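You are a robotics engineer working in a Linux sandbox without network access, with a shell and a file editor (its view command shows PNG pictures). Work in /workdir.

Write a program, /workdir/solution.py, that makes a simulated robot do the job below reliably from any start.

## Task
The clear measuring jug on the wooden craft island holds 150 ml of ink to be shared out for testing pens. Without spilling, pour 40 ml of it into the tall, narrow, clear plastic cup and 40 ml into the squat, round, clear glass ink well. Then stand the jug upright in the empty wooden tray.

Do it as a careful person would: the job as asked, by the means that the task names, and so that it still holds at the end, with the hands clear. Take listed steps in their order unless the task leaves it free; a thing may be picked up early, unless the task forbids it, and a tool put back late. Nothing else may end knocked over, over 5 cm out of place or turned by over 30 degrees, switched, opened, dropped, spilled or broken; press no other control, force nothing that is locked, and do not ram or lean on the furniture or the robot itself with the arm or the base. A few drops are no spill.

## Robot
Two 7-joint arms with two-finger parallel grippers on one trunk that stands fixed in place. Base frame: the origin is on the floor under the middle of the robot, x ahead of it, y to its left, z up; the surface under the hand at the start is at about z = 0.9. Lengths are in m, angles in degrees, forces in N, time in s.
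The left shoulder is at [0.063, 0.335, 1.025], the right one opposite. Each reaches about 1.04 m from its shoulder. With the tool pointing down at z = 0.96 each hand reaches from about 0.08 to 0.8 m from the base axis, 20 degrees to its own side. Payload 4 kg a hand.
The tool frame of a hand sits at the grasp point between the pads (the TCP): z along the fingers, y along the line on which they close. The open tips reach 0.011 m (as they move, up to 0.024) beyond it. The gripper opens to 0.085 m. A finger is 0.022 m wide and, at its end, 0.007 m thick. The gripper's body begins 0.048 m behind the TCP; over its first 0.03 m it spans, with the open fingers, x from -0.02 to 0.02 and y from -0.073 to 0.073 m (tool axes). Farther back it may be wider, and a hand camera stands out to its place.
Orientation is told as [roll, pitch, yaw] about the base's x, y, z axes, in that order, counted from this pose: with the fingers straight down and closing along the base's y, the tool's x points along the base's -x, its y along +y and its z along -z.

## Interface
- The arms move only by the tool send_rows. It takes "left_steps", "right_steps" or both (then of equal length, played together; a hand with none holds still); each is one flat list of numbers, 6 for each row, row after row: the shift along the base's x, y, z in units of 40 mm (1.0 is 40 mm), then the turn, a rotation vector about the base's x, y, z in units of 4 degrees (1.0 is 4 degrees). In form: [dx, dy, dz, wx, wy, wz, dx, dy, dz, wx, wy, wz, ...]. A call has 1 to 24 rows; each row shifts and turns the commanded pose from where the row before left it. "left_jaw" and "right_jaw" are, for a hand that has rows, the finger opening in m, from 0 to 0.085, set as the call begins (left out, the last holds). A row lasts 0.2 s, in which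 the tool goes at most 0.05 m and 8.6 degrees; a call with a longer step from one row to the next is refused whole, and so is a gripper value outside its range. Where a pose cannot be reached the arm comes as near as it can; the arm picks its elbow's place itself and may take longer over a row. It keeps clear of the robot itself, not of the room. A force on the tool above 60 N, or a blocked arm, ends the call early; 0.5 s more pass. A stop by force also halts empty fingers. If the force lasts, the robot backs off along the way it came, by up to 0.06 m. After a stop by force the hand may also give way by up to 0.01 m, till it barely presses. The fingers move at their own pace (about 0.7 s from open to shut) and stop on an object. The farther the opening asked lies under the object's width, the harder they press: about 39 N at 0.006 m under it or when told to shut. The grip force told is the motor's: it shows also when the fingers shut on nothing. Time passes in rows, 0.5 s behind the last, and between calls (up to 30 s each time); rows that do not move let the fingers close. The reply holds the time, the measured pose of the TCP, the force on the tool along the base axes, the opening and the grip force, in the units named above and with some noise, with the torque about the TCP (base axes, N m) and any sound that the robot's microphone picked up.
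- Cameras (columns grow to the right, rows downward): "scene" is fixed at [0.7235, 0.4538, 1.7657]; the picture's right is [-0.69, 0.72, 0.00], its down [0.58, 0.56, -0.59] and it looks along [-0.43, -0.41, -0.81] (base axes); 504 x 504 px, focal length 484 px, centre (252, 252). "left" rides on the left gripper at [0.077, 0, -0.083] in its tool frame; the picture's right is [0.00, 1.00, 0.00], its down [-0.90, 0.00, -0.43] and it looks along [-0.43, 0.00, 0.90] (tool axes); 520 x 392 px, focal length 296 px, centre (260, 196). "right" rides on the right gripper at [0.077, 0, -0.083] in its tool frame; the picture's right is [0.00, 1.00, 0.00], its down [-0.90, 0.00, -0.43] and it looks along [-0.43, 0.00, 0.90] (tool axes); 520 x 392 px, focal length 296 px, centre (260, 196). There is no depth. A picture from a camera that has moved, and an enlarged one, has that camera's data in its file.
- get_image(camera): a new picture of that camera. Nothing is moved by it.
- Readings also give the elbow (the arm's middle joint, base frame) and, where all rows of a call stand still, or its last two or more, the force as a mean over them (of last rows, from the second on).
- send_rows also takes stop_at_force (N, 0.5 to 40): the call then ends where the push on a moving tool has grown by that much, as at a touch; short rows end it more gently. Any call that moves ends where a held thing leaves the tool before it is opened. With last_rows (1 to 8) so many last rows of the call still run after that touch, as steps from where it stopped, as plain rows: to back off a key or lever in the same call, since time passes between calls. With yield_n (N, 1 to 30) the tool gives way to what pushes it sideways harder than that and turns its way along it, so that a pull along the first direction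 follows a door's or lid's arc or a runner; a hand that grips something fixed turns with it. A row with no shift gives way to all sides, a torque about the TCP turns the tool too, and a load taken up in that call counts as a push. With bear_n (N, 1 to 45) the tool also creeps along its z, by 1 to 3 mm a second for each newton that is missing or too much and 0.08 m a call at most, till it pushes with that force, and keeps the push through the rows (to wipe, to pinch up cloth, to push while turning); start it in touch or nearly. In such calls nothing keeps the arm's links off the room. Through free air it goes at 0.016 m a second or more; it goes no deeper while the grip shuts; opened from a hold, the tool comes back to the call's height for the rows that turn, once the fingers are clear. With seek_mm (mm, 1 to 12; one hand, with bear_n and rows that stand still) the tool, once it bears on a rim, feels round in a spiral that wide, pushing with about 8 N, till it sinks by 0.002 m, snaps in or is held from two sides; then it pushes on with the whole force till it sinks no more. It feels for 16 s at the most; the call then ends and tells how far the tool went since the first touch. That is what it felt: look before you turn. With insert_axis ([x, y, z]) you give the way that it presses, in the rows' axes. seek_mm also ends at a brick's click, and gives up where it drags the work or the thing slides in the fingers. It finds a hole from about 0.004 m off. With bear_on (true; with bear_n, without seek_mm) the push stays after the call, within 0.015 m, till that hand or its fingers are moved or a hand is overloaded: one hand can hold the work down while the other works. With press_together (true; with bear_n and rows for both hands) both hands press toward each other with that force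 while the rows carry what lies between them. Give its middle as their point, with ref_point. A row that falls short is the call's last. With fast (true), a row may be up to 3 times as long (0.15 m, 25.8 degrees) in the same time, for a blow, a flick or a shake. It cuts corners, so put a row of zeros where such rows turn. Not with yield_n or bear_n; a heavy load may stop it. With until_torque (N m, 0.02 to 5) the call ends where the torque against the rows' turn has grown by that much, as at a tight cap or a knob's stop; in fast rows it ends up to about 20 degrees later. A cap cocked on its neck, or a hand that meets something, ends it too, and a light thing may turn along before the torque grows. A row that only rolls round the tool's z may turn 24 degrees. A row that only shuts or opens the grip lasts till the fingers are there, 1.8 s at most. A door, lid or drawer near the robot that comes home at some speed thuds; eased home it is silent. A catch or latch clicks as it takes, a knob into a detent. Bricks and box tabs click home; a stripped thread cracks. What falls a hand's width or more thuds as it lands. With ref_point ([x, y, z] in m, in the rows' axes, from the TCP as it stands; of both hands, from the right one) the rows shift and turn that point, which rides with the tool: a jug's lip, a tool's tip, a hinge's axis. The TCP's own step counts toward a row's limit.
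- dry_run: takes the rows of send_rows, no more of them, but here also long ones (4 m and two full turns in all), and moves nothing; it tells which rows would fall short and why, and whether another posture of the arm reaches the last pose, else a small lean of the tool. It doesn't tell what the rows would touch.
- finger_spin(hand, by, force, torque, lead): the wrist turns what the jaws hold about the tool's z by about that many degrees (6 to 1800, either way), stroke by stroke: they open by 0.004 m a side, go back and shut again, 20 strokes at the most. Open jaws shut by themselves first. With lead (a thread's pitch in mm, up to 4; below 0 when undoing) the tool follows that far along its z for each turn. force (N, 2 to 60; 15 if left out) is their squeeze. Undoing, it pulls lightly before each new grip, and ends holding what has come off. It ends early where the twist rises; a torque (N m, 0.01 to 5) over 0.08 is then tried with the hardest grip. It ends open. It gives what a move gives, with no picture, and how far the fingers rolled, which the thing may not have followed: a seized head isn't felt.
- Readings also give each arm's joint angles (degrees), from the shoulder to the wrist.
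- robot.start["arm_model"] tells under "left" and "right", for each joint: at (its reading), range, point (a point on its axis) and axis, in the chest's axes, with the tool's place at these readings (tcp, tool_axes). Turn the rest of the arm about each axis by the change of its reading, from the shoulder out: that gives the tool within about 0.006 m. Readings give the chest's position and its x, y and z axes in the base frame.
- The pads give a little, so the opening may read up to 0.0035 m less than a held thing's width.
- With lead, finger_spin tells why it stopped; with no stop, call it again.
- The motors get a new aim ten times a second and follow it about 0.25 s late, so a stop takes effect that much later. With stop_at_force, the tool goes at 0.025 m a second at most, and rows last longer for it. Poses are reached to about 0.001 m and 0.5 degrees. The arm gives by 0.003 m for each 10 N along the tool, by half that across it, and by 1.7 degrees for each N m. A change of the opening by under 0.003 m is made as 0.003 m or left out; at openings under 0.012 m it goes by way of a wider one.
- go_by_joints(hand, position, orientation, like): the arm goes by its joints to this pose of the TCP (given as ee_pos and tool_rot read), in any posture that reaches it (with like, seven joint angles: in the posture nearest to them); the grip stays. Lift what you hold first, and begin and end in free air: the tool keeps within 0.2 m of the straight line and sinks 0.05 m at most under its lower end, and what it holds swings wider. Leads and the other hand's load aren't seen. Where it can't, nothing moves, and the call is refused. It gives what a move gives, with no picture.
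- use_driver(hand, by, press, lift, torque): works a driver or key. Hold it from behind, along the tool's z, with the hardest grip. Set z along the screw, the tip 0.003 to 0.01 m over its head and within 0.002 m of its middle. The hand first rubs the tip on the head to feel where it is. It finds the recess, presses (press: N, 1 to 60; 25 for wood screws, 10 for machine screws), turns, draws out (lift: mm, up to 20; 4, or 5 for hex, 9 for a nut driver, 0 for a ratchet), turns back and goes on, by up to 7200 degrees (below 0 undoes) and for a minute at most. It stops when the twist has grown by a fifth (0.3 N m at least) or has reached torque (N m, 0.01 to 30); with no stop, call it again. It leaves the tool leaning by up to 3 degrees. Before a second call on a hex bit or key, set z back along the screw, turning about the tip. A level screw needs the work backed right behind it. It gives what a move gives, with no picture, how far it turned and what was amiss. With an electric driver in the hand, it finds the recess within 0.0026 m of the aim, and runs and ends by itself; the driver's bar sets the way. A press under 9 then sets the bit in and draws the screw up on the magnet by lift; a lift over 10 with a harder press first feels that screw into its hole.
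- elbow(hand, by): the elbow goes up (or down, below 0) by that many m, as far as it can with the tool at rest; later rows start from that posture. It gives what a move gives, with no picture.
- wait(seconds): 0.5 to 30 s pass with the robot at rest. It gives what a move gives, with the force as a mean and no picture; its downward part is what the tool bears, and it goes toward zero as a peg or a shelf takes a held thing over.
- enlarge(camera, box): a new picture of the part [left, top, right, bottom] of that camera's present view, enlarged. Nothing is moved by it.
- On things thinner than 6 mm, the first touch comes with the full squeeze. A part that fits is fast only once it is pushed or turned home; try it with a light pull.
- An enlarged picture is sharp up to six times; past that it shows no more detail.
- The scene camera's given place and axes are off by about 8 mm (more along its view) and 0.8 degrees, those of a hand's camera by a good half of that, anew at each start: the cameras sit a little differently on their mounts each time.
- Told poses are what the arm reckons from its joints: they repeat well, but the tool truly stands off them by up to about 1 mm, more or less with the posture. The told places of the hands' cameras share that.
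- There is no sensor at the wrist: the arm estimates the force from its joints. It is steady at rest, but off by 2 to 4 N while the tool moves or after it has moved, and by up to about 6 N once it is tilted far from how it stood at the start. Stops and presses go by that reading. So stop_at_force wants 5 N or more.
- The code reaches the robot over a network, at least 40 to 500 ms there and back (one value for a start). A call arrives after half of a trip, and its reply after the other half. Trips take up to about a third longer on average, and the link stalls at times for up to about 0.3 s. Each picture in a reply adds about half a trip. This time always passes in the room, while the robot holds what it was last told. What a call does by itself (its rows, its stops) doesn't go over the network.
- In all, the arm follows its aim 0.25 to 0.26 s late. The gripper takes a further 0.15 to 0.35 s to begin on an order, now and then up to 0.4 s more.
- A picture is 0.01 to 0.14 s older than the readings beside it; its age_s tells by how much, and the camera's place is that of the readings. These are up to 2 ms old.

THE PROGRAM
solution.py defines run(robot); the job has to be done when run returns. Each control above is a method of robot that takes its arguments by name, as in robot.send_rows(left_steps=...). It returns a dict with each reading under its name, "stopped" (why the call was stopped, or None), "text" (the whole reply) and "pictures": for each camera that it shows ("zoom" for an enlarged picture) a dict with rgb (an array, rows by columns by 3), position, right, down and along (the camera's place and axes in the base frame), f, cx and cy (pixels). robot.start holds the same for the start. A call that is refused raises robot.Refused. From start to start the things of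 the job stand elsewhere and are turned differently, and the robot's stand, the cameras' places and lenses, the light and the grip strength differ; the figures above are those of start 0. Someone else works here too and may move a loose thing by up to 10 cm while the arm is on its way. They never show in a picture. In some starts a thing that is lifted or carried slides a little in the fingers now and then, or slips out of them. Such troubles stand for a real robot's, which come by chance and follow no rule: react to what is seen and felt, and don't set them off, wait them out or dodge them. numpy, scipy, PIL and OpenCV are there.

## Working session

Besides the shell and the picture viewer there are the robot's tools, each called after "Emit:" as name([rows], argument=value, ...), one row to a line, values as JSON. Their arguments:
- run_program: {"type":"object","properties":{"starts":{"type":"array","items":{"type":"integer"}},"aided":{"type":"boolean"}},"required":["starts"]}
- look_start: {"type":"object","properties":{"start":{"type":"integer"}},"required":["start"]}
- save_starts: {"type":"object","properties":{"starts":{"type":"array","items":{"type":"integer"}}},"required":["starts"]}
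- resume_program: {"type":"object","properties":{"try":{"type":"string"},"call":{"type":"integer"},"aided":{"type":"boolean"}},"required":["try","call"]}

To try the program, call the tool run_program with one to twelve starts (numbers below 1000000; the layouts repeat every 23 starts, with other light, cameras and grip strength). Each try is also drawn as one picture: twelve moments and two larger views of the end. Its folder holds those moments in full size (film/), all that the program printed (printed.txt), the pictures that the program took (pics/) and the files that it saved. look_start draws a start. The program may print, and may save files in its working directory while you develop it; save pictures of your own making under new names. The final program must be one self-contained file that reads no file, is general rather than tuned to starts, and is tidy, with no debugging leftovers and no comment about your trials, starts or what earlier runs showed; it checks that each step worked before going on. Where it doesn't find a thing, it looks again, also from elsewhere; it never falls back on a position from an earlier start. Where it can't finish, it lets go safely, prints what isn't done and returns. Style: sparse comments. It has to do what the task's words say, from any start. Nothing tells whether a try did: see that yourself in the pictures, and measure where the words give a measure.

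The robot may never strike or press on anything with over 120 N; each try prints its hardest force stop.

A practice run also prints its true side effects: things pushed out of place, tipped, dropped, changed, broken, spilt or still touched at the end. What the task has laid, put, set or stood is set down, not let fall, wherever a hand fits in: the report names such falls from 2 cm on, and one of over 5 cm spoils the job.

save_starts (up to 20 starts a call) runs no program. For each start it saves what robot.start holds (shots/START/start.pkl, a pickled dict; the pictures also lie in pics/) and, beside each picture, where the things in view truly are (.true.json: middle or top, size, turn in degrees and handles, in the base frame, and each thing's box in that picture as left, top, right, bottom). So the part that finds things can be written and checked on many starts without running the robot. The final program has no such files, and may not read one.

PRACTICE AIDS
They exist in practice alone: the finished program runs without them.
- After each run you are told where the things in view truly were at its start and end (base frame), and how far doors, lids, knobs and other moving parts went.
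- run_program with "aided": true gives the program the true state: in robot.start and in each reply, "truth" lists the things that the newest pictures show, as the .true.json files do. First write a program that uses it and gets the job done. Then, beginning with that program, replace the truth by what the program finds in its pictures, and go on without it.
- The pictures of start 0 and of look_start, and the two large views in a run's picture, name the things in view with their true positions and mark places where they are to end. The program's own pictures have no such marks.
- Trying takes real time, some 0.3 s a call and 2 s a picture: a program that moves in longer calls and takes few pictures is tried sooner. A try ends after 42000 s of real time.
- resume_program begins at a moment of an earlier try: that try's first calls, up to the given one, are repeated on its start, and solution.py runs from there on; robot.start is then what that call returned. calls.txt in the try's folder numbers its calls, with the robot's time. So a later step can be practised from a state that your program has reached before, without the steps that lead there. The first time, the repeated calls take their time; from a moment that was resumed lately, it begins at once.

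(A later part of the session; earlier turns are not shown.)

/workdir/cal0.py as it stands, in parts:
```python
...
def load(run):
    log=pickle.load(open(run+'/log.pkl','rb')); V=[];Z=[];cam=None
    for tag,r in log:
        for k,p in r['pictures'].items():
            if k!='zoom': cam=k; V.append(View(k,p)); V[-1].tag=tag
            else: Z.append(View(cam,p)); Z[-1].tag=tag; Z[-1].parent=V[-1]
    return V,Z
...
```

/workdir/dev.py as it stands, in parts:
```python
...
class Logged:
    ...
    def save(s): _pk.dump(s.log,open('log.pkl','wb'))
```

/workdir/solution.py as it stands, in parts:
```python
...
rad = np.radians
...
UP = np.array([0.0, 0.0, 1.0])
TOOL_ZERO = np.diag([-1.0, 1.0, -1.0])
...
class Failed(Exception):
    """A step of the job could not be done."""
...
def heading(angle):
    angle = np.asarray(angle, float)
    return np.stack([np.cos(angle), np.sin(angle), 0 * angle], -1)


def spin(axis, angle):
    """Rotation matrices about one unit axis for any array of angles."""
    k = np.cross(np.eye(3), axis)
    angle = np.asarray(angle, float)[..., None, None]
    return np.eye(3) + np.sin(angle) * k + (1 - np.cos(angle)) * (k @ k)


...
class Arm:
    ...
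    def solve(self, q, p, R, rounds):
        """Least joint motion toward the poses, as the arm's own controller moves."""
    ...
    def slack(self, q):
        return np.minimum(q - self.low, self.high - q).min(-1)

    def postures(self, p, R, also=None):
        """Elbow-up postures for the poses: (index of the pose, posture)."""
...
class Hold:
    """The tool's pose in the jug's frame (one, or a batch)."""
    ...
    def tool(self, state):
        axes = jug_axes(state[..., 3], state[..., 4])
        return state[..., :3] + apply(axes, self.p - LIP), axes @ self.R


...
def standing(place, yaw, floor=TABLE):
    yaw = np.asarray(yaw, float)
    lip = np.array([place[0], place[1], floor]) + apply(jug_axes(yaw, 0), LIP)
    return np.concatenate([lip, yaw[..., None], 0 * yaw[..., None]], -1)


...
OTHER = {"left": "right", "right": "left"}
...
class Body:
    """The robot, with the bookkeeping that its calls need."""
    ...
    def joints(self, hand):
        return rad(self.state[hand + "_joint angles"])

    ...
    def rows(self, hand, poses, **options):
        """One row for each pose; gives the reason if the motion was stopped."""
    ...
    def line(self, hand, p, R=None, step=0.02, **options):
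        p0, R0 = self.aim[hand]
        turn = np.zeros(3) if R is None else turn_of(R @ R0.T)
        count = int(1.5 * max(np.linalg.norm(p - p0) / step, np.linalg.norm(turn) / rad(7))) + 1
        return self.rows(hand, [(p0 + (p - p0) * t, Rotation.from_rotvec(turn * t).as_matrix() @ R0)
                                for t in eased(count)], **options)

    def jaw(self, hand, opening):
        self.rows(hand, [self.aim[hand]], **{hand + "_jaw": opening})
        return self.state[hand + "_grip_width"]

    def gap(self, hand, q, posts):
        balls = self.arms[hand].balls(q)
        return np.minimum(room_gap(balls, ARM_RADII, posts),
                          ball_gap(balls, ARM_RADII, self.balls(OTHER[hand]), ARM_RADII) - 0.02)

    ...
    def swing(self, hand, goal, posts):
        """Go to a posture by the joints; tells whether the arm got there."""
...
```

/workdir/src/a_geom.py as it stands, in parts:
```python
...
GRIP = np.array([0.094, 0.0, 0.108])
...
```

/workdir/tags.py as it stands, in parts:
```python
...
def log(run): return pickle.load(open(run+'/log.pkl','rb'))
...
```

```bash
cd /workdir && cat dev.py exp_common.py exp1.py exp2.py tplan.py
```

```text
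import pickle as _pk, time as _time
class Logged:
    def __init__(s,robot):
        s._r=robot; s.start=robot.start; s.Refused=robot.Refused; s.log=[('start',{},robot.start)]; s.tag=''; s.t0=_time.time()
    def __getattr__(s,n):
        f=getattr(s._r,n)
        def g(**k):
            t=_time.time(); r=f(**k); r['_real']=_time.time()-t; s.log.append((n+':'+str(s.tag),k,r)); return r
        return g
    def save(s): _pk.dump(s.log,open('log.pkl','wb'))
class Vs:
    def __init__(s,p,h,r): s.place=np.array(p[:2]); s.height=h; s.set_back=.004; s.lip_gap=.009; s.post=(p[0],p[1],r,TABLE+h)
def proj(p,X):
    d=np.asarray(X)-p['position']; z=d@p['along']
    return np.stack([p['cx']+p['f']*(d@p['right'])/z,p['cy']+p['f']*(d@p['down'])/z],-1)
def zoomat(r,h,pic,X,half):
    u=proj(pic,X); w=pic['f']*half/((X-pic['position'])@pic['along']); hh=w*392/520
    return r.enlarge(camera=h,box=[int(x) for x in(max(0,u[0]-w),max(0,u[1]-hh),min(520,u[0]+w),min(392,u[1]+hh))])
def side_view(b,hand,X,azs,els,ds,posts,avoid=None):
    az,el,d=[g.ravel() for g in np.meshgrid(azs,els,ds)]
    eye=X+d[:,None]*(heading(az)*np.cos(el)[:,None]+UP*np.sin(el)[:,None])
    arm=b.arms[hand]; w,q=arm.postures(*camera_pose(eye,X,UP),also=b.joints(hand))
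    ok=(b.gap(hand,q,posts)>.02)&(arm.slack(q)>rad(4))
    if avoid is not None: ok&=ball_gap(arm.balls(q),ARM_RADII,*avoid)>.03
    w,q=w[ok],q[ok]
    for k in np.argsort(np.abs(q-b.joints(hand)).max(1)*.3+np.abs(el[w]-els[0])*5+d[w]*5)[:6]:
        if b.swing(hand,q[k],posts): return az[w[k]]
    raise Failed('view')
class Vs:
    def __init__(s,p,h,r): s.place=np.array(p[:2]); s.height=h; s.set_back=.004; s.lip_gap=.009; s.post=(p[0],p[1],r,TABLE+h)
def proj(p,X):
    d=np.asarray(X)-p['position']; z=d@p['along']
    return np.stack([p['cx']+p['f']*(d@p['right'])/z,p['cy']+p['f']*(d@p['down'])/z],-1)
def zoomat(r,h,pic,X,half):
    u=proj(pic,X); w=pic['f']*half/((X-pic['position'])@pic['along']); hh=w*392/520
    return r.enlarge(camera=h,box=[int(x) for x in(max(0,u[0]-w),max(0,u[1]-hh),min(520,u[0]+w),min(392,u[1]+hh))])
def side_view(b,hand,X,azs,els,ds,posts,avoid=None):
    az,el,d=[g.ravel() for g in np.meshgrid(azs,els,ds)]
    eye=X+d[:,None]*(heading(az)*np.cos(el)[:,None]+UP*np.sin(el)[:,None])
    arm=b.arms[hand]; w,q=arm.postures(*camera_pose(eye,X,UP),also=b.joints(hand))
    ok=(b.gap(hand,q,posts)>.02)&(arm.slack(q)>rad(4))
    if avoid is not None: ok&=ball_gap(arm.balls(q),ARM_RADII,*avoid)>.03
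    w,q=w[ok],q[ok]
    for k in np.argsort(np.abs(q-b.joints(hand)).max(1)*.3+np.abs(el[w]-els[0])*5+d[w]*5)[:6]:
        if b.swing(hand,q[k],posts): return az[w[k]]
    raise Failed('view')
def setup(robot,which='cup',lean=8):
    r=Logged(robot); b=Body(r)
    T={t['name']:t for t in robot.start['truth']}
    cup,well=Vs(T['pen cup']['centre'],.085,.029),Vs(T['ink well']['centre'],.045,.03)
    yaw=rad(T['measuring jug']['yaw']); J=np.array(T['measuring jug']['centre'])-.0135*heading(yaw); Y=np.array(T['finished work tray']['centre'])
    posts=[cup.post,well.post,(Y[0],Y[1],.15,.935),(.47,-.43,.13,1.07)]; jp=(J[0],J[1],.075,1.045); hp=(*(J+.09*heading(yaw))[:2],.015,1.04)
    v=cup if which=='cup' else well
    arm=b.arms['left']; hold=Hold.on_handle(rad([lean]),np.array([-1])); a=standing(J,yaw)
    X=np.r_[J[:2],.94]; side_view(b,'left',X,rad(np.arange(0,360,20)),rad([20,30]),[.25],posts+[jp,hp])
    r.tag='jug'; pic=r.get_image(camera='left')['pictures']['left']; zoomat(r,'left',pic,X-[0,0,.02],.07)
    w,q=arm.postures(*hold.tool(a)); hold=hold[w]; a=np.tile(a,(len(w),1))
    i,d,pull=[g.ravel() for g in np.meshgrid(np.arange(len(q)),rad(np.arange(-240,241,10)),[0,.08])]; y=a[i,3]+d
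    e=pouring(v,y,rad(52)); tail=pouring(v,y[:,None],rad([60,68,79]))
    path=np.concatenate([carry(arm,hold[i],a[i],e,.1,pull,np.linspace(0,1,15))[:,1:],tail],1)
    q2,c=follow(arm,q[i],hold[i],path,posts); c=np.maximum(c,(rad(14)-arm.slack(q[i]))/rad(10))+10*(jug_gap(tail,[p for p in posts if p is not v.post]).min(1)<.015)
    k=np.argmin(c+.15*np.abs(d)+pull); print('plan',c[k],np.degrees([d[k],y[k]]),np.degrees(q[i[k]]).round(),np.degrees(q2[k]).round())
    H=hold[i[k]]; p,R=H.tool(a[0]); y=y[k]
    qq=q[i[k]][None]; av=[]
    for s in path[k]: qq,_=arm.solve(qq,*[x[None] for x in H.tool(s)],3); av.append(np.vstack([arm.balls(qq[0]),jug_points(s,JUG_BALLS)]))
    pre,_=arm.solve(q[i[k]][None],(p-.07*R[:,2])[None],R[None],6)
    assert b.swing('left',pre[0],posts+[jp,hp])
    X=np.r_[v.place,TABLE+v.height*.7]
    az=side_view(b,'right',X,y+rad([70,90,110,130,-70,-90,-110,-130]),rad([20,28,36]),[.25,.32],posts+[jp,hp],(np.vstack(av),np.tile(np.r_[ARM_RADII,JUG_RADII],len(av))))
    r.tag='empty'; pic=r.get_image(camera='right')['pictures']['right']; zoomat(r,'right',pic,X,.1); r.get_image(camera='left')
    b.line('left',p,R); r.tag='at'; r.get_image(camera='left'); print('grip',b.jaw('left',0.0)); r.tag='shut'; r.get_image(camera='left')
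    n=int(max(16,abs(d[k])/rad(4.5)))
    path=carry(arm,hold[i[k:k+1]],a[:1],e[k:k+1],.1,pull[k:k+1],np.linspace(0,1,n+1))[0,1:]
    ps=[H.tool(s) for s in path]
    print('steps',n,max(np.linalg.norm(x[0]-z[0]) for x,z in zip(ps,ps[1:])),np.degrees(max(np.linalg.norm(turn_of(x[1]@z[1].T)) for x,z in zip(ps,ps[1:]))))
    while max(max(np.linalg.norm(x[0]-z[0])/.04,np.linalg.norm(turn_of(x[1]@z[1].T))/rad(8)) for x,z in zip(ps,ps[1:]))>1:
        n+=2; ps=[H.tool(s) for s in carry(arm,hold[i[k:k+1]],a[:1],e[k:k+1],.1,pull[k:k+1],np.linspace(0,1,n+1))[0,1:]]
    print(n,b.rows('left',ps),b.state['time_s'])
    r.tag='ready'; print(r.get_image(camera='left')['truth'][0]); zoomat(r,'right',pic,X,.1)
    return r,b,H,v,y,pic,X
def lipnow(b,H):
    p,R=b.pose('left'); A=R@H.R.T
    return (p+A@(LIP-H.p)).round(4),np.degrees(np.arccos(A[2,2])).round(2)
def run(robot):
    key=round(robot.start['left_ee_pos'][0],3)
    which,top,n,shots={.335:('cup',72,8,12),.345:('cup',74,16,6),.385:('well',71,8,12)}[key]
    r,b,H,v,y,pic,X=setup(robot,which)
    try:
        def tilt(a,c,n): return b.rows('left',[H.tool(pouring(v,y,rad(a+(c-a)*t))) for t in np.sin(np.arange(1,n+1)/n*np.pi/2)])
        tilt(52,top,n); print(b.state['time_s'],lipnow(b,H),v.place,b.state['left_joint angles'])
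        t0=b.state['time_s']
        for k in range(shots):
            r.tag='flow%d'%k; zoomat(r,'right',pic,X,.1)
        r.get_image(camera='left')
        tilt(top,52,5); print(b.state['time_s'],lipnow(b,H))
        for k in range(3):
            r.tag='after%d'%k; zoomat(r,'right',pic,X,.1)
        r.get_image(camera='left'); r.get_image(camera='right'); r.get_image(camera='scene')
        print('real',_time.time()-r.t0,_time.ctime(r.t0))
    finally: r.save()
import os
def run(robot):
    n=int(os.getcwd().split('start')[-1])
    tests={0:[(0,.088,.122),(0,.080,.1335),(0,.094,.108)],
           4:[(0,.080,.143),(0,.086,.135),(0,.094,.135)],
           7:[(20,.094,.108),(20,.086,.128),(20,.080,.136)],
           8:[(32,.094,.108),(32,.088,.126),(32,.094,.09)],
           11:[(45,.094,.108),(45,.088,.126),(45,.094,.085)],
           12:[(60,.094,.108),(60,.094,.08),(60,.103,.11)],
           17:[(10,.084,.130),(10,.090,.128),(10,.076,.135)],
           20:[(45,.101,.112),(45,.087,.1),(45,.092,.132)]}[n]
    r=Logged(robot); b=Body(r); arm=b.arms['left']
    def jug():
        T={t['name']:t for t in r.get_image(camera='left')['truth']}; return T['measuring jug']
    T={t['name']:t for t in robot.start['truth']}
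    posts=[(*T[k]['centre'][:2],.03,.99) for k in('pen cup','ink well')]
    j=T['measuring jug']; first=True
    for lean,gx,gz in tests:
        for jaw in(.0205,0.0):
            yaw=rad(j['yaw']); J=np.array(j['centre'])-.0135*heading(yaw); a=standing(J,yaw)
            H=Hold.on_handle(rad([lean]),np.array([1 if lean>25 else -1])); H.p=np.array([gx,0,gz])-.004*H.R[...,2]
            p,R=[x[0] for x in H.tool(a)]
            if first:
                w,q=arm.postures((p-.07*R[:,2])[None],R[None]); q=q[np.argsort(-np.minimum(arm.slack(q),.4)+.05*np.abs(q-b.joints('left')).max(1))]
                assert any(b.swing('left',x,posts+[(*J[:2],.07,1.045)]) for x in q); first=False
            b.line('left',p,R); b.jaw('left',jaw)
            b.rows('left',[(p+UP*.012*t,R) for t in(.3,.7,1,1,1,1)]); s=b.state
            t=jug(); print(n,(lean,gx,gz),'jaw',jaw,'w',s['left_grip_width'],'F',s['left_grip_force'],'tilt',t['tilt'],'rise',round(t['centre'][2]-.972,3),t['foot_top_z'],s['left_ft_force'])
            b.rows('left',[(p+UP*.012*t,R) for t in(.6,.2,0)]); b.jaw('left',.05); j=jug()
            if t['tilt']==0: break
    print(_time.ctime(r.t0),_time.time()-r.t0)
    r.save()
import json,pickle,time
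for f in('a_geom','b_arm','c_plan'): exec(open(f'src/{f}.py').read())
class Vs:
    def __init__(s,p,h,r): s.place=np.array(p[:2]); s.height=h; s.set_back=.004; s.lip_gap=.01; s.post=(p[0],p[1],r,TABLE+h)
def layout(s):
    T={}
    for c in ['scene','left','right']:
        for t in json.load(open(f'shots/{s}/pics/000_{c}.true.json'))['things']: T.setdefault(t['name'],t)
    return T,pickle.load(open(f'shots/{s}/start.pkl','rb'))

if __name__=='__main__':
  for s in range(23):
    T,st=layout(s); t0=time.time()
    cup,well=Vs(T['pen cup']['centre'],.085,.029),Vs(T['ink well']['centre'],.045,.03)
    yaw=rad(T['measuring jug']['yaw']); J=np.array(T['measuring jug']['centre'])-.0135*heading(yaw); Y=np.array(T['finished work tray']['centre'])
    posts=[cup.post,well.post]; out=[]
    arm=Arm(st,'left'); Y=Y+.03*unit(arm.points[1]-Y)
    for lean in(0,12,25,40):
        hold=Hold.on_handle(rad([lean,lean]),np.array([1,-1])); a=standing(J,yaw)
        w,q=arm.postures(*hold.tool(a)); 
        if not len(w): out.append('  -  '); continue
        hold=hold[w]; a=np.tile(a,(len(w),1)); cost=np.maximum(0,(rad(14)-arm.slack(q))/rad(10)); tot=0*cost; cs=[]
        for v in(cup,well,None):
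            i,d,pull=[g.ravel() for g in np.meshgrid(np.arange(len(q)),rad(np.arange(-240,241,20)),[0,.08,.16])]; y=a[i,3]+d
            if v:
                b=pouring(v,y,rad(52)); tail=pouring(v,y[:,None],rad([60,68,76 if v is cup else 79]))
                ok=jug_gap(tail,[p for p in posts if p is not v.post]).min(1)>.015
            else:
                b=standing(Y,y,.911); tail=b[:,None]; ok=y==y
            p,R=hold[i].tool(b); ok&=np.linalg.norm(p-.31*R[...,2]-arm.points[1],axis=1)<.73
            i,y,b,tail,pull=i[ok],y[ok],b[ok],tail[ok],pull[ok]
            if not len(i): cs.append(99);break
            path=np.concatenate([carry(arm,hold[i],a[i],b,.1,pull,np.linspace(0,1,15))[:,1:],tail,b[:,None]],1)
            q2,c=follow(arm,q[i],hold[i],path,posts); c=np.maximum(c,cost[i]); t2=tot[i]+np.abs(y-a[i,3])
            k=np.argsort(c+.05*t2+pull*.3); k=k[np.sort(np.unique(np.c_[np.round(y/.3),np.round(q2[:,6]/1.5),hold[i].R[:,1,1]][k],axis=0,return_index=True)[1])][:30]
            q,cost,hold,a,tot=q2[k],c[k],hold[i][k],b[k],t2[k]; cs.append(cost[0])
        out.append(' '.join('%.1f'%min(c,9.9) for c in cs)+'/%3d'%(np.degrees(tot[0])))
    print(s,round(np.degrees(yaw)),out,round(time.time()-t0,1))
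```

```bash
cd /workdir && python3 - <<'E'
import pickle,numpy as np
st=pickle.load(open('shots/0/start.pkl','rb'))
print(st['arm_model']['left']['range'])
E
cat > exp3.py <<'E'
import os
def holdB(gx,gz,side,lean=0):
    R=spin([0,1,0],rad(lean))@TOOL_ZERO@spin(UP,side*np.pi/2)
    return Hold(np.array([[gx,0,gz]]),R[None])
def holdA(a,gz,side,deep):
    z=np.array([0,side*np.sin(rad(a)),-np.cos(rad(a))]); x=np.array([0,side*np.cos(rad(a)),np.sin(rad(a))])
    R=np.c_[x,np.cross(z,x),z]
    return Hold((np.array([.094,0,gz])-deep*z)[None],R[None])
def run(robot):
    n=int(os.getcwd().split('start')[-1])
    tests={0:[('B',.078,.128,0),('B',.078,.12,0)],
           4:[('B',.078,.128,0),('B',.078,.135,0)],
           7:[('B',.078,.122,0),('B',.078,.115,0)],
           8:[('B',.078,.126,5),('B',.078,.126,-5)],
           11:[('A',90,.10,.012)],
           12:[('A',70,.095,.012)],
           17:[('A',80,.10,.012)],
           20:[('A',60,.09,.012)]}[n]
    r=Logged(robot); b=Body(r)
    def jug(h):
        T={t['name']:t for t in r.get_image(camera=h)['truth']}; return T['measuring jug']
    T={t['name']:t for t in robot.start['truth']}
    posts=[(*T[k]['centre'][:2],.03,.99) for k in('pen cup','ink well')]
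    j=T['measuring jug']; first=True; print(n,j)
    try:
      for t_ in tests:
        mk=lambda side:(holdB(t_[1],t_[2],side,t_[3]) if t_[0]=='B' else holdA(t_[1],t_[2],side,t_[3]))
        W,OP=(.045,.075) if t_[0]=='B' else (.014,.03)
        for jaw in(W-.003,0.0):
            yaw=rad(j['yaw']); J=np.array(j['centre'])-.0135*heading(yaw); a=standing(J,yaw)
            if first:
                c=[]
                for hand in OTHER:
                  for side in(1,-1):
                    p,R=[x[0] for x in mk(side).tool(a)]; arm=b.arms[hand]
                    w,q=arm.postures((p-.07*R[:,2])[None],R[None])
                    if not len(q): continue
                    q2,m=arm.solve(q,np.tile(p,(len(q),1)),np.tile(R,(len(q),1,1)),6)
                    c+=[(-min(arm.slack(x),arm.slack(y),.4)+.05*np.abs(x-b.joints(hand)).max()+100*mm,hand,side,x) for x,y,mm in zip(q,q2,m) if b.gap(hand,x,posts)>.01]
                for _,hand,side,x in sorted(c,key=lambda c:c[0]):
                    if b.swing(hand,x,posts+[(*J[:2],.06,1.045)]): break
                else: raise Failed('reach')
                first=False; b.jaw(hand,OP); print(hand,side)
            p,R=[x[0] for x in mk(side).tool(a)]
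            st=b.line(hand,p,R); r.tag='at'; j2=jug(hand); print('at',st,np.round(np.array(j2['centre'])-j['centre'],4),j2['yaw']-j['yaw'],b.state[hand+'_ft_force']); b.jaw(hand,jaw); f0=b.state[hand+'_ft_force']
            b.rows(hand,[(p+UP*.014*t,R) for t in(.3,.7,1,1,1,1,.7,1,.7,1,1,1)]); s=b.state
            r.tag='up'; t=jug(hand); print(n,t_,'jaw',jaw,'w',s[hand+'_grip_width'],'F',s[hand+'_grip_force'],'tilt',t['tilt'],np.round(np.array(t['centre'])-j['centre'],4),t['yaw']-j['yaw'],t['foot_top_z'],f0,s[hand+'_ft_force'])
            if jaw==0: r.get_image(camera='scene')
            b.rows(hand,[(p+UP*.014*t,R) for t in(.6,.2,0)]); b.jaw(hand,OP); j=jug(hand)
    finally:
      print(_time.ctime(r.t0),_time.time()-r.t0)
      r.save()
E
cat src/*.py dev.py exp_common.py exp3.py > solution.py
```

```text
[[-175.0, 175.0], [-126.0, 126.0], [-175.0, 175.0], [2.0, 145.0], [-175.0, 175.0], [-117.0, 117.0], [-175.0, 175.0]]
```

Emit:
run_program(starts=[0,4,7,8,11,12,17,20], aided=true)

```text
start 0: the program ran to its end; ended at 42 s after 36 calls; force stops 0; side effects: none; picture: runs/009_start0/film.png
truly, at the start (base frame, m): measuring jug middle [0.447, 0.284, 0.972], turned 126.0 degrees; pen cup middle [0.523, 0.05, 0.942], turned 6.0 degrees; ink well middle [0.325, 0.09, 0.923], turned 130.0 degrees; finished work tray middle [0.369, -0.186, 0.917], turned -3.0 degrees; paste pump middle [0.415, -0.4, 1.044], slid to -0.0 (shut 0.0, open 0.013); paste dispenser middle [0.396, -0.4, 0.956], turned 90.0 degrees; swatch card middle [0.65, -0.01, 0.901], turned 0.0 degrees; ink swab middle [0.6, 0.134, 0.904], turned 90.0 degrees; paste pot middle [0.496, -0.4, 0.923], turned 0.0 degrees
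truly, at the end (base frame, m): measuring jug middle [0.444, 0.291, 0.972], turned 125.0 degrees; pen cup middle [0.523, 0.05, 0.942], turned 6.0 degrees; ink well middle [0.325, 0.09, 0.923], turned 130.0 degrees; finished work tray middle [0.369, -0.186, 0.917], turned -3.0 degrees; wrapping cloth middle [0.46, 0.57, 0.9], its own corners [[0.299, 0.391, 0.9], [0.639, 0.409, 0.9], [0.621, 0.749, 0.9], [0.281, 0.731, 0.9]], 100% lying open; ink swab middle [0.6, 0.134, 0.904], turned 90.0 degrees; paste pump middle [0.415, -0.4, 1.044], slid to -0.0 (shut 0.0, open 0.013); blue ink pad middle [0.75, 0.28, 0.907], turned 90.0 degrees; book plate stamp middle [0.75, 0.16, 0.937], turned 90.0 degrees; paste dispenser middle [0.396, -0.4, 0.956], turned 90.0 degrees; swatch card middle [0.65, -0.01, 0.901], turned 0.0 degrees; paste pot middle [0.496, -0.4, 0.923], turned 0.0 degrees
truly, parts that move: paste pump slides from 0 (shut) to 13 (open) mm: -0 at the start, -0 to -0 on the way, -0 at the end
0 {'name': 'measuring jug', 'centre': [0.447, 0.284, 0.972], 'size': [0.173, 0.12, 0.145], 'yaw': 126.0, 'tilt': 0, 'foot_top_z': [0.9, 1.045], 'handles': [[0.4, 0.349, 0.98]]}
left 1
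at None [0. 0. 0.] 0.0 [0.9, -0.5, -0.9]
0 ('B', 0.078, 0.128, 0) jaw 0.041999999999999996 w 0.049 F 38.0 tilt 1 [-0.001  0.002  0.015] 0.0 [0.913, 1.061] [1.7, -1.2, -1.1] [0.9, -1.1, -3.0]
at None [0. 0. 0.] 0.0 [0.5, 0.4, 0.0]
0 ('B', 0.078, 0.128, 0) jaw 0.0 w 0.049 F 38.6 tilt 1 [-0.001  0.001  0.015] 0.0 [0.912, 1.061] [0.2, -0.1, 2.8] [2.3, -0.9, -3.2]
at None [0. 0. 0.] 0.0 [0.3, 1.0, -0.7]
0 ('B', 0.078, 0.12, 0) jaw 0.041999999999999996 w 0.0493 F 38.0 tilt 1 [-0.001  0.002  0.014] 0.0 [0.913, 1.06] [0.5, 0.4, -0.3] [0.0, 1.0, -3.7]
at None [0. 0. 0.] 0.0 [0.2, 0.8, 0.0]
0 ('B', 0.078, 0.12, 0) jaw 0.0 w 0.0493 F 38.2 tilt 1 [-0.001  0.002  0.014] 0.0 [0.912, 1.061] [1.2, -0.6, 2.4] [1.2, 0.7, -3.2]
Tue Dec 29 15:06:33 2026 101.21467280387878

start 4: the program ran to its end; ended at 39 s after 36 calls; force stops 0; side effects: none; picture: runs/009_start4/film.png
truly, at the start (base frame, m): measuring jug middle [0.514, 0.24, 0.972], turned -164.0 degrees; pen cup middle [0.36, 0.182, 0.942], turned -48.0 degrees; ink well middle [0.533, 0.078, 0.923], turned 112.0 degrees; finished work tray middle [0.454, -0.15, 0.917], turned 138.0 degrees; paste pump middle [0.499, -0.363, 1.044], slid to -0.0 (shut 0.0, open 0.013); paste dispenser middle [0.48, -0.363, 0.956], turned 90.0 degrees; wrapping cloth middle [0.51, 0.57, 0.9], its own corners [[0.349, 0.391, 0.9], [0.689, 0.409, 0.9], [0.671, 0.749, 0.9], [0.331, 0.731, 0.9]], 100% lying open; cordless iron heat dial middle [0.465, 0.93, 0.979], turned to 0.0 degrees (shut 0.0, open 270.0); paste pot middle [0.58, -0.363, 0.923], turned 0.0 degrees
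truly, at the end (base frame, m): measuring jug middle [0.508, 0.236, 0.972], turned -162.0 degrees; pen cup middle [0.36, 0.182, 0.942], turned -48.0 degrees; ink well middle [0.533, 0.078, 0.923], turned 112.0 degrees; finished work tray middle [0.454, -0.15, 0.917], turned 138.0 degrees; ink swab middle [0.65, 0.134, 0.904], turned 90.0 degrees; paste pump middle [0.499, -0.363, 1.044], slid to -0.0 (shut 0.0, open 0.013); swatch card middle [0.7, -0.01, 0.901], turned 0.0 degrees; book plate stamp middle [0.8, 0.16, 0.937], turned 90.0 degrees; blue ink pad middle [0.8, 0.28, 0.907], turned 90.0 degrees; wrapping cloth middle [0.51, 0.57, 0.9], its own corners [[0.349, 0.391, 0.9], [0.689, 0.409, 0.9], [0.671, 0.749, 0.9], [0.331, 0.731, 0.9]], 100% lying open; paste dispenser middle [0.48, -0.363, 0.956], turned 90.0 degrees; paste pot middle [0.58, -0.363, 0.923], turned 0.0 degrees; art eraser middle [0.83, 0.03, 0.906], turned 70.0 degrees
truly, parts that move: paste pump slides from 0 (shut) to 13 (open) mm: -0 at the start, -0 to -0 on the way, -0 at the end; cordless iron heat dial turns from 0 (shut) to 270 (open) degrees: 0 at the start, 0 to 0 on the way, 0 at the end
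4 {'name': 'measuring jug', 'centre': [0.514, 0.24, 0.972], 'size': [0.173, 0.12, 0.145], 'yaw': -164.0, 'tilt': 0, 'foot_top_z': [0.9, 1.045], 'handles': [[0.437, 0.217, 0.98]]}
left -1
at None [0. 0. 0.] 0.0 [0.0, -0.1, 1.4]
4 ('B', 0.078, 0.128, 0) jaw 0.041999999999999996 w 0.0488 F 24.7 tilt 1 [-0.002 -0.001  0.014] 0.0 [0.912, 1.061] [0.1, -0.1, 4.1] [-0.4, 0.8, -2.1]
at None [0. 0. 0.] 0.0 [-1.2, 1.0, 0.9]
4 ('B', 0.078, 0.128, 0) jaw 0.0 w 0.0488 F 25.1 tilt 1 [-0.002 -0.001  0.015] 0.0 [0.912, 1.062] [-0.5, 1.2, 1.1] [-1.4, -0.3, -2.9]
at None [0. 0. 0.] 0.0 [-1.6, -0.3, 0.5]
4 ('B', 0.078, 0.135, 0) jaw 0.041999999999999996 w 0.048 F 24.3 tilt 1 [-0.002 -0.001  0.015] 0.0 [0.913, 1.062] [-0.9, -0.3, 0.8] [0.1, -1.1, -2.1]
at None [0. 0. 0.] 0.0 [-0.2, 0.8, 2.1]
4 ('B', 0.078, 0.135, 0) jaw 0.0 w 0.048 F 24.8 tilt 1 [-0.002 -0.001  0.014] 0.0 [0.912, 1.06] [-0.3, 0.9, 2.0] [-1.1, -0.4, -1.1]
Tue Dec 29 15:07:23 2026 89.46470046043396

start 7: the program ran to its end; ended at 47 s after 36 calls; force stops 0; side effects: none; picture: runs/009_start7/film.png
truly, at the start (base frame, m): measuring jug middle [0.517, 0.251, 0.972], turned 121.0 degrees; pen cup middle [0.449, 0.044, 0.942], turned -160.0 degrees; ink well middle [0.597, 0.088, 0.923], turned -72.0 degrees; finished work tray middle [0.528, -0.176, 0.917], turned -48.0 degrees; paste pump middle [0.52, -0.4, 1.044], slid to -0.0 (shut 0.0, open 0.013); paste dispenser middle [0.501, -0.4, 0.956], turned 90.0 degrees
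truly, at the end (base frame, m): measuring jug middle [0.51, 0.266, 0.972], turned 121.0 degrees; pen cup middle [0.449, 0.044, 0.942], turned -160.0 degrees; ink well middle [0.597, 0.088, 0.923], turned -72.0 degrees; finished work tray middle [0.528, -0.176, 0.917], turned -48.0 degrees; wrapping cloth middle [0.56, 0.57, 0.9], its own corners [[0.399, 0.391, 0.9], [0.739, 0.409, 0.9], [0.721, 0.749, 0.9], [0.381, 0.731, 0.9]], 100% lying open; ink swab middle [0.7, 0.134, 0.904], turned 90.0 degrees; paste pump middle [0.52, -0.4, 1.044], slid to -0.0 (shut 0.0, open 0.013); paste dispenser middle [0.501, -0.4, 0.956], turned 90.0 degrees; book plate stamp middle [0.85, 0.16, 0.937], turned 90.0 degrees; swatch card middle [0.75, -0.01, 0.901], turned 0.0 degrees
truly, parts that move: paste pump slides from 0 (shut) to 13 (open) mm: -0 at the start, -0 to -0 on the way, -0 at the end
7 {'name': 'measuring jug', 'centre': [0.517, 0.251, 0.972], 'size': [0.173, 0.12, 0.145], 'yaw': 121.0, 'tilt': 0, 'foot_top_z': [0.9, 1.045], 'handles': [[0.475, 0.32, 0.98]]}
left 1
at None [0. 0. 0.] 0.0 [-1.5, 1.4, 0.7]
7 ('B', 0.078, 0.122, 0) jaw 0.041999999999999996 w 0.0488 F 18.6 tilt 1 [-0.002  0.003  0.011] 0.0 [0.909, 1.057] [-1.6, 1.3, 3.0] [-1.3, -0.5, -4.8]
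at None [0. 0. 0.] 0.0 [-1.0, -0.6, 0.9]
7 ('B', 0.078, 0.122, 0) jaw 0.0 w 0.0488 F 24.3 tilt 0 [-0.002  0.003  0.012] 1.0 [0.911, 1.058] [-0.4, -1.4, 0.6] [-1.0, -0.3, -3.8]
at None [0. 0. 0.] 0.0 [-1.7, -2.5, -0.2]
7 ('B', 0.078, 0.115, 0) jaw 0.041999999999999996 w 0.0488 F 17.4 tilt 2 [-0.002  0.004  0.011] -1.0 [0.907, 1.058] [-1.9, -2.1, 1.8] [-0.6, 1.4, -5.3]
at None [0. 0. 0.] 0.0 [-2.1, -0.7, -1.1]
7 ('B', 0.078, 0.115, 0) jaw 0.0 w 0.0488 F 22.4 tilt 1 [-0.002  0.004  0.011] 0.0 [0.908, 1.058] [-1.9, -0.7, 1.4] [-2.1, 0.0, -3.3]
Tue Dec 29 15:06:32 2026 115.77054905891418

start 8: the program ran to its end; ended at 57 s after 36 calls; force stops 0; side effects: none; picture: runs/009_start8/film.png
truly, at the start (base frame, m): measuring jug middle [0.503, 0.285, 0.972], turned 89.0 degrees; pen cup middle [0.406, 0.109, 0.942], turned 153.0 degrees; ink well middle [0.526, 0.129, 0.923], turned -138.0 degrees; finished work tray middle [0.387, -0.098, 0.917], turned 160.0 degrees; paste pump middle [0.449, -0.36, 1.044], slid to -0.0 (shut 0.0, open 0.013); swatch card middle [0.65, -0.01, 0.901], turned 0.0 degrees; ink swab middle [0.6, 0.134, 0.904], turned 90.0 degrees; paste dispenser middle [0.43, -0.36, 0.956], turned 90.0 degrees; blue paint cake middle [0.75, -0.09, 0.908], turned 0.0 degrees; paste pot middle [0.53, -0.36, 0.923], turned 0.0 degrees; yellow paint cake middle [0.75, -0.19, 0.908], turned 0.0 degrees; wrapping cloth middle [0.46, 0.57, 0.9], its own corners [[0.299, 0.391, 0.9], [0.639, 0.409, 0.9], [0.621, 0.749, 0.9], [0.281, 0.731, 0.9]], 100% lying open; art eraser middle [0.78, 0.03, 0.906], turned 70.0 degrees
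truly, at the end (base frame, m): measuring jug middle [0.503, 0.292, 0.972], turned 88.0 degrees; pen cup middle [0.406, 0.109, 0.942], turned 153.0 degrees; ink well middle [0.526, 0.129, 0.923], turned -138.0 degrees; finished work tray middle [0.387, -0.098, 0.917], turned 160.0 degrees; wrapping cloth middle [0.46, 0.57, 0.9], its own corners [[0.299, 0.391, 0.9], [0.639, 0.409, 0.9], [0.621, 0.749, 0.9], [0.281, 0.731, 0.9]], 100% lying open; ink swab middle [0.6, 0.134, 0.904], turned 90.0 degrees; blue ink pad middle [0.75, 0.28, 0.907], turned 90.0 degrees; book plate stamp middle [0.75, 0.16, 0.937], turned 90.0 degrees; paste pump middle [0.449, -0.36, 1.044], slid to -0.0 (shut 0.0, open 0.013); swatch card middle [0.65, -0.01, 0.901], turned 0.0 degrees; paste dispenser middle [0.43, -0.36, 0.956], turned 90.0 degrees; origami sheet middle [0.88, 0.47, 0.9], its own corners [[0.816, 0.385, 0.9], [0.965, 0.406, 0.9], [0.944, 0.555, 0.901], [0.795, 0.534, 0.9]], 100% lying open; blue paint cake middle [0.75, -0.09, 0.908], turned 0.0 degrees; paste pot middle [0.53, -0.36, 0.923], turned 0.0 degrees; yellow paint cake middle [0.75, -0.19, 0.908], turned 0.0 degrees; art eraser middle [0.78, 0.03, 0.906], turned 70.0 degrees
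truly, parts that move: paste pump slides from 0 (shut) to 13 (open) mm: -0 at the start, -0 to -0 on the way, -0 at the end
8 {'name': 'measuring jug', 'centre': [0.503, 0.285, 0.972], 'size': [0.173, 0.12, 0.145], 'yaw': 89.0, 'tilt': 0, 'foot_top_z': [0.9, 1.045], 'handles': [[0.505, 0.365, 0.98]]}
left -1
at None [0. 0. 0.] 0.0 [-0.4, 0.3, 1.7]
8 ('B', 0.078, 0.126, 5) jaw 0.041999999999999996 w 0.0484 F 19.6 tilt 1 [0.001 0.001 0.015] 0.0 [0.913, 1.061] [-0.3, -0.8, 1.8] [0.1, -1.4, -3.8]
at None [0. 0. 0.] 0.0 [0.4, -2.7, 0.7]
8 ('B', 0.078, 0.126, 5) jaw 0.0 w 0.0488 F 24.7 tilt 1 [0.    0.001 0.015] 0.0 [0.913, 1.06] [0.3, -3.3, 1.3] [-0.9, -0.2, -3.4]
at None [0. 0. 0.] 0.0 [0.7, -0.3, -0.1]
8 ('B', 0.078, 0.126, -5) jaw 0.041999999999999996 w 0.0495 F 24.6 tilt 2 [0.    0.003 0.014] 0.0 [0.911, 1.062] [0.1, -1.0, 2.0] [-0.2, 2.1, -5.6]
at None [0. 0. 0.] 0.0 [-0.1, -1.1, 0.1]
8 ('B', 0.078, 0.126, -5) jaw 0.0 w 0.0499 F 24.6 tilt 2 [0.    0.003 0.015] 1.0 [0.911, 1.063] [-0.3, -1.8, 0.7] [1.6, -2.0, -4.6]
Tue Dec 29 15:07:26 2026 123.3268814086914

start 11: the program crashed; ended at 0 s after 0 calls; force stops 0; side effects: none; picture: runs/009_start11/film.png
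truly, at the start (base frame, m): measuring jug middle [0.449, 0.201, 0.972], turned -150.0 degrees; pen cup middle [0.288, -0.033, 0.942], turned 144.0 degrees; ink well middle [0.453, -0.056, 0.923], turned -21.0 degrees; finished work tray middle [0.465, -0.261, 0.917], turned 7.0 degrees; ink swab middle [0.6, 0.084, 0.904], turned 90.0 degrees; paste dispenser middle [0.367, -0.45, 0.956], turned 90.0 degrees; paste pot middle [0.467, -0.45, 0.923], turned 0.0 degrees
truly, at the end (base frame, m): measuring jug middle [0.449, 0.201, 0.972], turned -150.0 degrees; pen cup middle [0.288, -0.033, 0.942], turned 144.0 degrees; ink well middle [0.453, -0.056, 0.923], turned -21.0 degrees; finished work tray middle [0.465, -0.261, 0.917], turned 7.0 degrees; ink swab middle [0.6, 0.084, 0.904], turned 90.0 degrees; paste dispenser middle [0.367, -0.45, 0.956], turned 90.0 degrees; paste pot middle [0.467, -0.45, 0.923], turned 0.0 degrees
11 {'name': 'measuring jug', 'centre': [0.449, 0.201, 0.972], 'size': [0.173, 0.12, 0.145], 'yaw': -150.0, 'tilt': 0, 'foot_top_z': [0.9, 1.045], 'handles': [[0.379, 0.161, 0.98]]}
Tue Dec 29 15:06:33 2026 0.05018043518066406
Traceback (most recent call last):
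  File "solution.py", line 425, in run
    else: raise Failed('reach')
          ^^^^^^^^^^^^^^^^^^^^^
<run_path>.Failed: reach

start 12: the program ran to its end; ended at 29 s after 20 calls; force stops 0; side effects: jug is still touched; picture: runs/009_start12/film.png
truly, at the start (base frame, m): measuring jug middle [0.493, 0.234, 0.972], turned 124.0 degrees; pen cup middle [0.586, 0.076, 0.942], turned -16.0 degrees; ink well middle [0.398, -0.036, 0.923], turned -133.0 degrees; finished work tray middle [0.461, -0.275, 0.917], turned -85.0 degrees; paste pump middle [0.549, -0.471, 1.044], slid to -0.0 (shut 0.0, open 0.013)
truly, at the end (base frame, m): measuring jug middle [0.492, 0.235, 0.972], turned 124.0 degrees; pen cup middle [0.586, 0.076, 0.942], turned -16.0 degrees; ink well middle [0.461, 0.039, 0.923], turned -133.0 degrees; finished work tray middle [0.461, -0.275, 0.917], turned -85.0 degrees; wrapping cloth middle [0.56, 0.52, 0.9], its own corners [[0.399, 0.341, 0.9], [0.739, 0.359, 0.9], [0.721, 0.699, 0.9], [0.381, 0.681, 0.9]], 100% lying open; ink swab middle [0.7, 0.084, 0.904], turned 90.0 degrees; blue ink pad middle [0.85, 0.23, 0.907], turned 90.0 degrees; paste pump middle [0.549, -0.471, 1.044], slid to -0.0 (shut 0.0, open 0.013)
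truly, parts that move: paste pump slides from 0 (shut) to 13 (open) mm: -0 at the start, -0 to -0 on the way, -0 at the end
12 {'name': 'measuring jug', 'centre': [0.493, 0.234, 0.972], 'size': [0.173, 0.12, 0.145], 'yaw': 124.0, 'tilt': 0, 'foot_top_z': [0.9, 1.045], 'handles': [[0.448, 0.301, 0.98]]}
left -1
at None [0. 0. 0.] 0.0 [0.0, -0.4, -1.4]
12 ('A', 70, 0.095, 0.012) jaw 0.011 w 0.0108 F 0.9 tilt 0 [0.    0.001 0.001] 0.0 [0.9, 1.046] [0.1, -0.3, -1.7] [-0.2, 0.1, -1.5]
at None [0. 0. 0.] 0.0 [-0.8, -0.5, -1.2]
12 ('A', 70, 0.095, 0.012) jaw 0.0 w 0.01 F 24.3 tilt 3 [-0.001  0.001  0.011] 0.0 [0.906, 1.059] [-0.8, -0.8, -0.4] [1.7, 1.6, -4.4]
Tue Dec 29 15:06:27 2026 69.63270282745361

start 17: the program crashed; ended at 0 s after 0 calls; force stops 0; side effects: none; picture: runs/009_start17/film.png
truly, at the start (base frame, m): measuring jug middle [0.508, 0.142, 0.972], turned 140.0 degrees; pen cup middle [0.48, -0.001, 0.942], turned -95.0 degrees; ink well middle [0.33, 0.121, 0.923], turned 67.0 degrees; finished work tray middle [0.42, -0.22, 0.917], turned 0.0 degrees; paste pump middle [0.439, -0.4, 1.044], slid to -0.0 (shut 0.0, open 0.013); paste dispenser middle [0.42, -0.4, 0.956], turned 90.0 degrees; paste pot middle [0.52, -0.4, 0.923], turned 0.0 degrees
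truly, at the end (base frame, m): measuring jug middle [0.508, 0.142, 0.972], turned 140.0 degrees; pen cup middle [0.48, -0.001, 0.942], turned -95.0 degrees; ink well middle [0.33, 0.121, 0.923], turned 67.0 degrees; finished work tray middle [0.42, -0.22, 0.917], turned 0.0 degrees; paste pump middle [0.439, -0.4, 1.044], slid to -0.0 (shut 0.0, open 0.013); paste dispenser middle [0.42, -0.4, 0.956], turned 90.0 degrees; paste pot middle [0.52, -0.4, 0.923], turned 0.0 degrees
truly, parts that move: paste pump slides from 0 (shut) to 13 (open) mm: -0 at the start, -0 to -0 on the way, -0 at the end
17 {'name': 'measuring jug', 'centre': [0.508, 0.142, 0.972], 'size': [0.173, 0.12, 0.145], 'yaw': 140.0, 'tilt': 0, 'foot_top_z': [0.9, 1.045], 'handles': [[0.446, 0.194, 0.98]]}
Tue Dec 29 15:07:27 2026 0.06469988822937012
Traceback (most recent call last):
  File "solution.py", line 425, in run
    else: raise Failed('reach')
          ^^^^^^^^^^^^^^^^^^^^^
<run_path>.Failed: reach

start 20: the program crashed; ended at 0 s after 0 calls; force stops 0; side effects: none; picture: runs/009_start20/film.png
truly, at the start (base frame, m): measuring jug middle [0.399, 0.254, 0.972], turned 109.0 degrees; pen cup middle [0.35, 0.045, 0.942], turned -149.0 degrees; ink well middle [0.435, 0.034, 0.923], turned -28.0 degrees; finished work tray middle [0.415, -0.17, 0.917], turned 0.0 degrees; paste pump middle [0.434, -0.35, 1.044], slid to -0.0 (shut 0.0, open 0.013); paste dispenser middle [0.415, -0.35, 0.956], turned 90.0 degrees; paste pot middle [0.515, -0.35, 0.923], turned 0.0 degrees
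truly, at the end (base frame, m): measuring jug middle [0.399, 0.254, 0.972], turned 109.0 degrees; pen cup middle [0.35, 0.045, 0.942], turned -149.0 degrees; ink well middle [0.435, 0.034, 0.923], turned -28.0 degrees; finished work tray middle [0.415, -0.17, 0.917], turned 0.0 degrees; paste pump middle [0.434, -0.35, 1.044], slid to -0.0 (shut 0.0, open 0.013); paste dispenser middle [0.415, -0.35, 0.956], turned 90.0 degrees; paste pot middle [0.515, -0.35, 0.923], turned 0.0 degrees
truly, parts that move: paste pump slides from 0 (shut) to 13 (open) mm: -0 at the start, -0 to -0 on the way, -0 at the end
20 {'name': 'measuring jug', 'centre': [0.399, 0.254, 0.972], 'size': [0.173, 0.12, 0.145], 'yaw': 109.0, 'tilt': 0, 'foot_top_z': [0.9, 1.045], 'handles': [[0.373, 0.33, 0.98]]}
Tue Dec 29 15:07:27 2026 0.053395748138427734
Traceback (most recent call last):
  File "solution.py", line 425, in run
    else: raise Failed('reach')
          ^^^^^^^^^^^^^^^^^^^^^
<run_path>.Failed: reach
```

```bash
cd /workdir
cat tags.py mont.py; python3 tags.py 009_start4 | tail -22
```

```text
import pickle,sys
from mont import mont
def log(run): return pickle.load(open(run+'/log.pkl','rb'))
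def pics(run):
    return [(e[0],k,p) for e in log(run) for k,p in e[-1]['pictures'].items()]
if __name__=='__main__':
    L=pics(sys.argv[1])
    if len(sys.argv)==2: print(' '.join(f"{i}:{t.split(':')[-1]}/{k[0]}" for i,(t,k,p) in enumerate(L)))
    else: mont([L[int(i)][2]['rgb'] for i in sys.argv[3:]],'tmp/m.png',int(sys.argv[2]))
import sys
from PIL import Image
def mont(files,out,cols=3,scale=1):
    ims=[Image.open(f).convert('RGB') if isinstance(f,str) else Image.fromarray(f) for f in files]
    if scale!=1: ims=[i.resize((int(i.width*scale),int(i.height*scale)),Image.LANCZOS) for i in ims]
    w=max(i.width for i in ims);h=max(i.height for i in ims)
    cols=min(cols,len(ims))
    m=Image.new('RGB',(w*cols,h*((len(ims)+cols-1)//cols)))
    for k,i in enumerate(ims): m.paste(i,(w*(k%cols),h*(k//cols)))
    m.save(out)
if __name__=='__main__':
    mont(sys.argv[4:],sys.argv[1],int(sys.argv[2]),float(sys.argv[3]))Traceback (most recent call last):
  File "/workdir/tags.py", line 7, in <module>
    L=pics(sys.argv[1])
  File "/workdir/tags.py", line 5, in pics
    return [(e[0],k,p) for e in log(run) for k,p in e[-1]['pictures'].items()]
                                ~~~^^^^^
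  File "/workdir/tags.py", line 3, in log
    def log(run): return pickle.load(open(run+'/log.pkl','rb'))
                                     ~~~~^^^^^^^^^^^^^^^^^^^^^
FileNotFoundError: [Errno 2] No such file or directory: '009_start4/log.pkl'
```

```bash
cd /workdir && python3 tags.py runs/009_start4; python3 tags.py runs/009_start4 3 3 4 6 0 1 2 ; cat runs/009_start12/calls.txt | cut -c1-150; python3 - <<'E'
import pickle
for t,k,r in pickle.load(open('runs/009_start12/log.pkl','rb')):
    w=[x['centre'] for x in r.get('truth',[]) if x['name']=='ink well']
    print(t,r.get('time_s'),r.get('left_ee_pos'),w)
E
```

```text
0:start/s 1:start/r 2:start/l 3:at/l 4:up/l 5:up/l 6:at/l 7:up/l 8:up/s 9:up/l 10:at/l 11:up/l 12:up/l 13:at/l 14:up/l 15:up/s 16:up/l
1 5.8 s go_by_joints
2 10.4 s go_by_joints
3 12.1 s send_rows
4 13.9 s send_rows
5 13.9 s get_image
6 15.3 s send_rows
7 18.3 s send_rows
8 18.3 s get_image
9 19.5 s send_rows
10 20.7 s send_rows
11 20.7 s get_image
12 21.5 s send_rows
13 21.6 s get_image
14 23.0 s send_rows
15 25.9 s send_rows
16 26.0 s get_image
17 26.1 s get_image
18 27.2 s send_rows
19 29.0 s send_rows
20 29.3 s get_image
start 0.0 [0.3511, 0.1348, 1.1961] [[0.398, -0.036, 0.923]]
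go_by_joints: 5.8 [0.1304, -0.104, 1.0308] [[0.398, -0.036, 0.923]]
go_by_joints: 10.4 [0.3845, 0.258, 1.023] [[0.461, 0.039, 0.923]]
send_rows: 12.1 [0.3845, 0.2579, 1.023] [[0.461, 0.039, 0.923]]
send_rows: 13.9 [0.4384, 0.2949, 0.9986] [[0.461, 0.039, 0.923]]
get_image:at None None [[0.461, 0.039, 0.923]]
send_rows:at 15.3 [0.4381, 0.2942, 0.9984] [[0.461, 0.039, 0.923]]
send_rows:at 18.3 [0.4385, 0.2948, 1.0128] [[0.461, 0.039, 0.923]]
get_image:up None None [[0.461, 0.039, 0.923]]
send_rows:up 19.5 [0.4386, 0.2941, 0.9997] [[0.461, 0.039, 0.923]]
send_rows:up 20.7 [0.4387, 0.2943, 0.9991] [[0.461, 0.039, 0.923]]
get_image:up None None [[0.461, 0.039, 0.923]]
send_rows:up 21.5 [0.4387, 0.2943, 0.9991] [[0.461, 0.039, 0.923]]
get_image:at None None [[0.461, 0.039, 0.923]]
send_rows:at 23.0 [0.4387, 0.294, 0.9996] [[0.461, 0.039, 0.923]]
send_rows:at 25.9 [0.4383, 0.2947, 1.0131] [[0.461, 0.039, 0.923]]
get_image:up None None [[0.461, 0.039, 0.923]]
get_image:up None None [[0.461, 0.039, 0.923]]
send_rows:up 27.2 [0.4381, 0.2948, 1.0004] [[0.461, 0.039, 0.923]]
send_rows:up 29.0 [0.4383, 0.2948, 1.0006] [[0.461, 0.039, 0.923]]
get_image:up None None [[0.461, 0.039, 0.923]]
```

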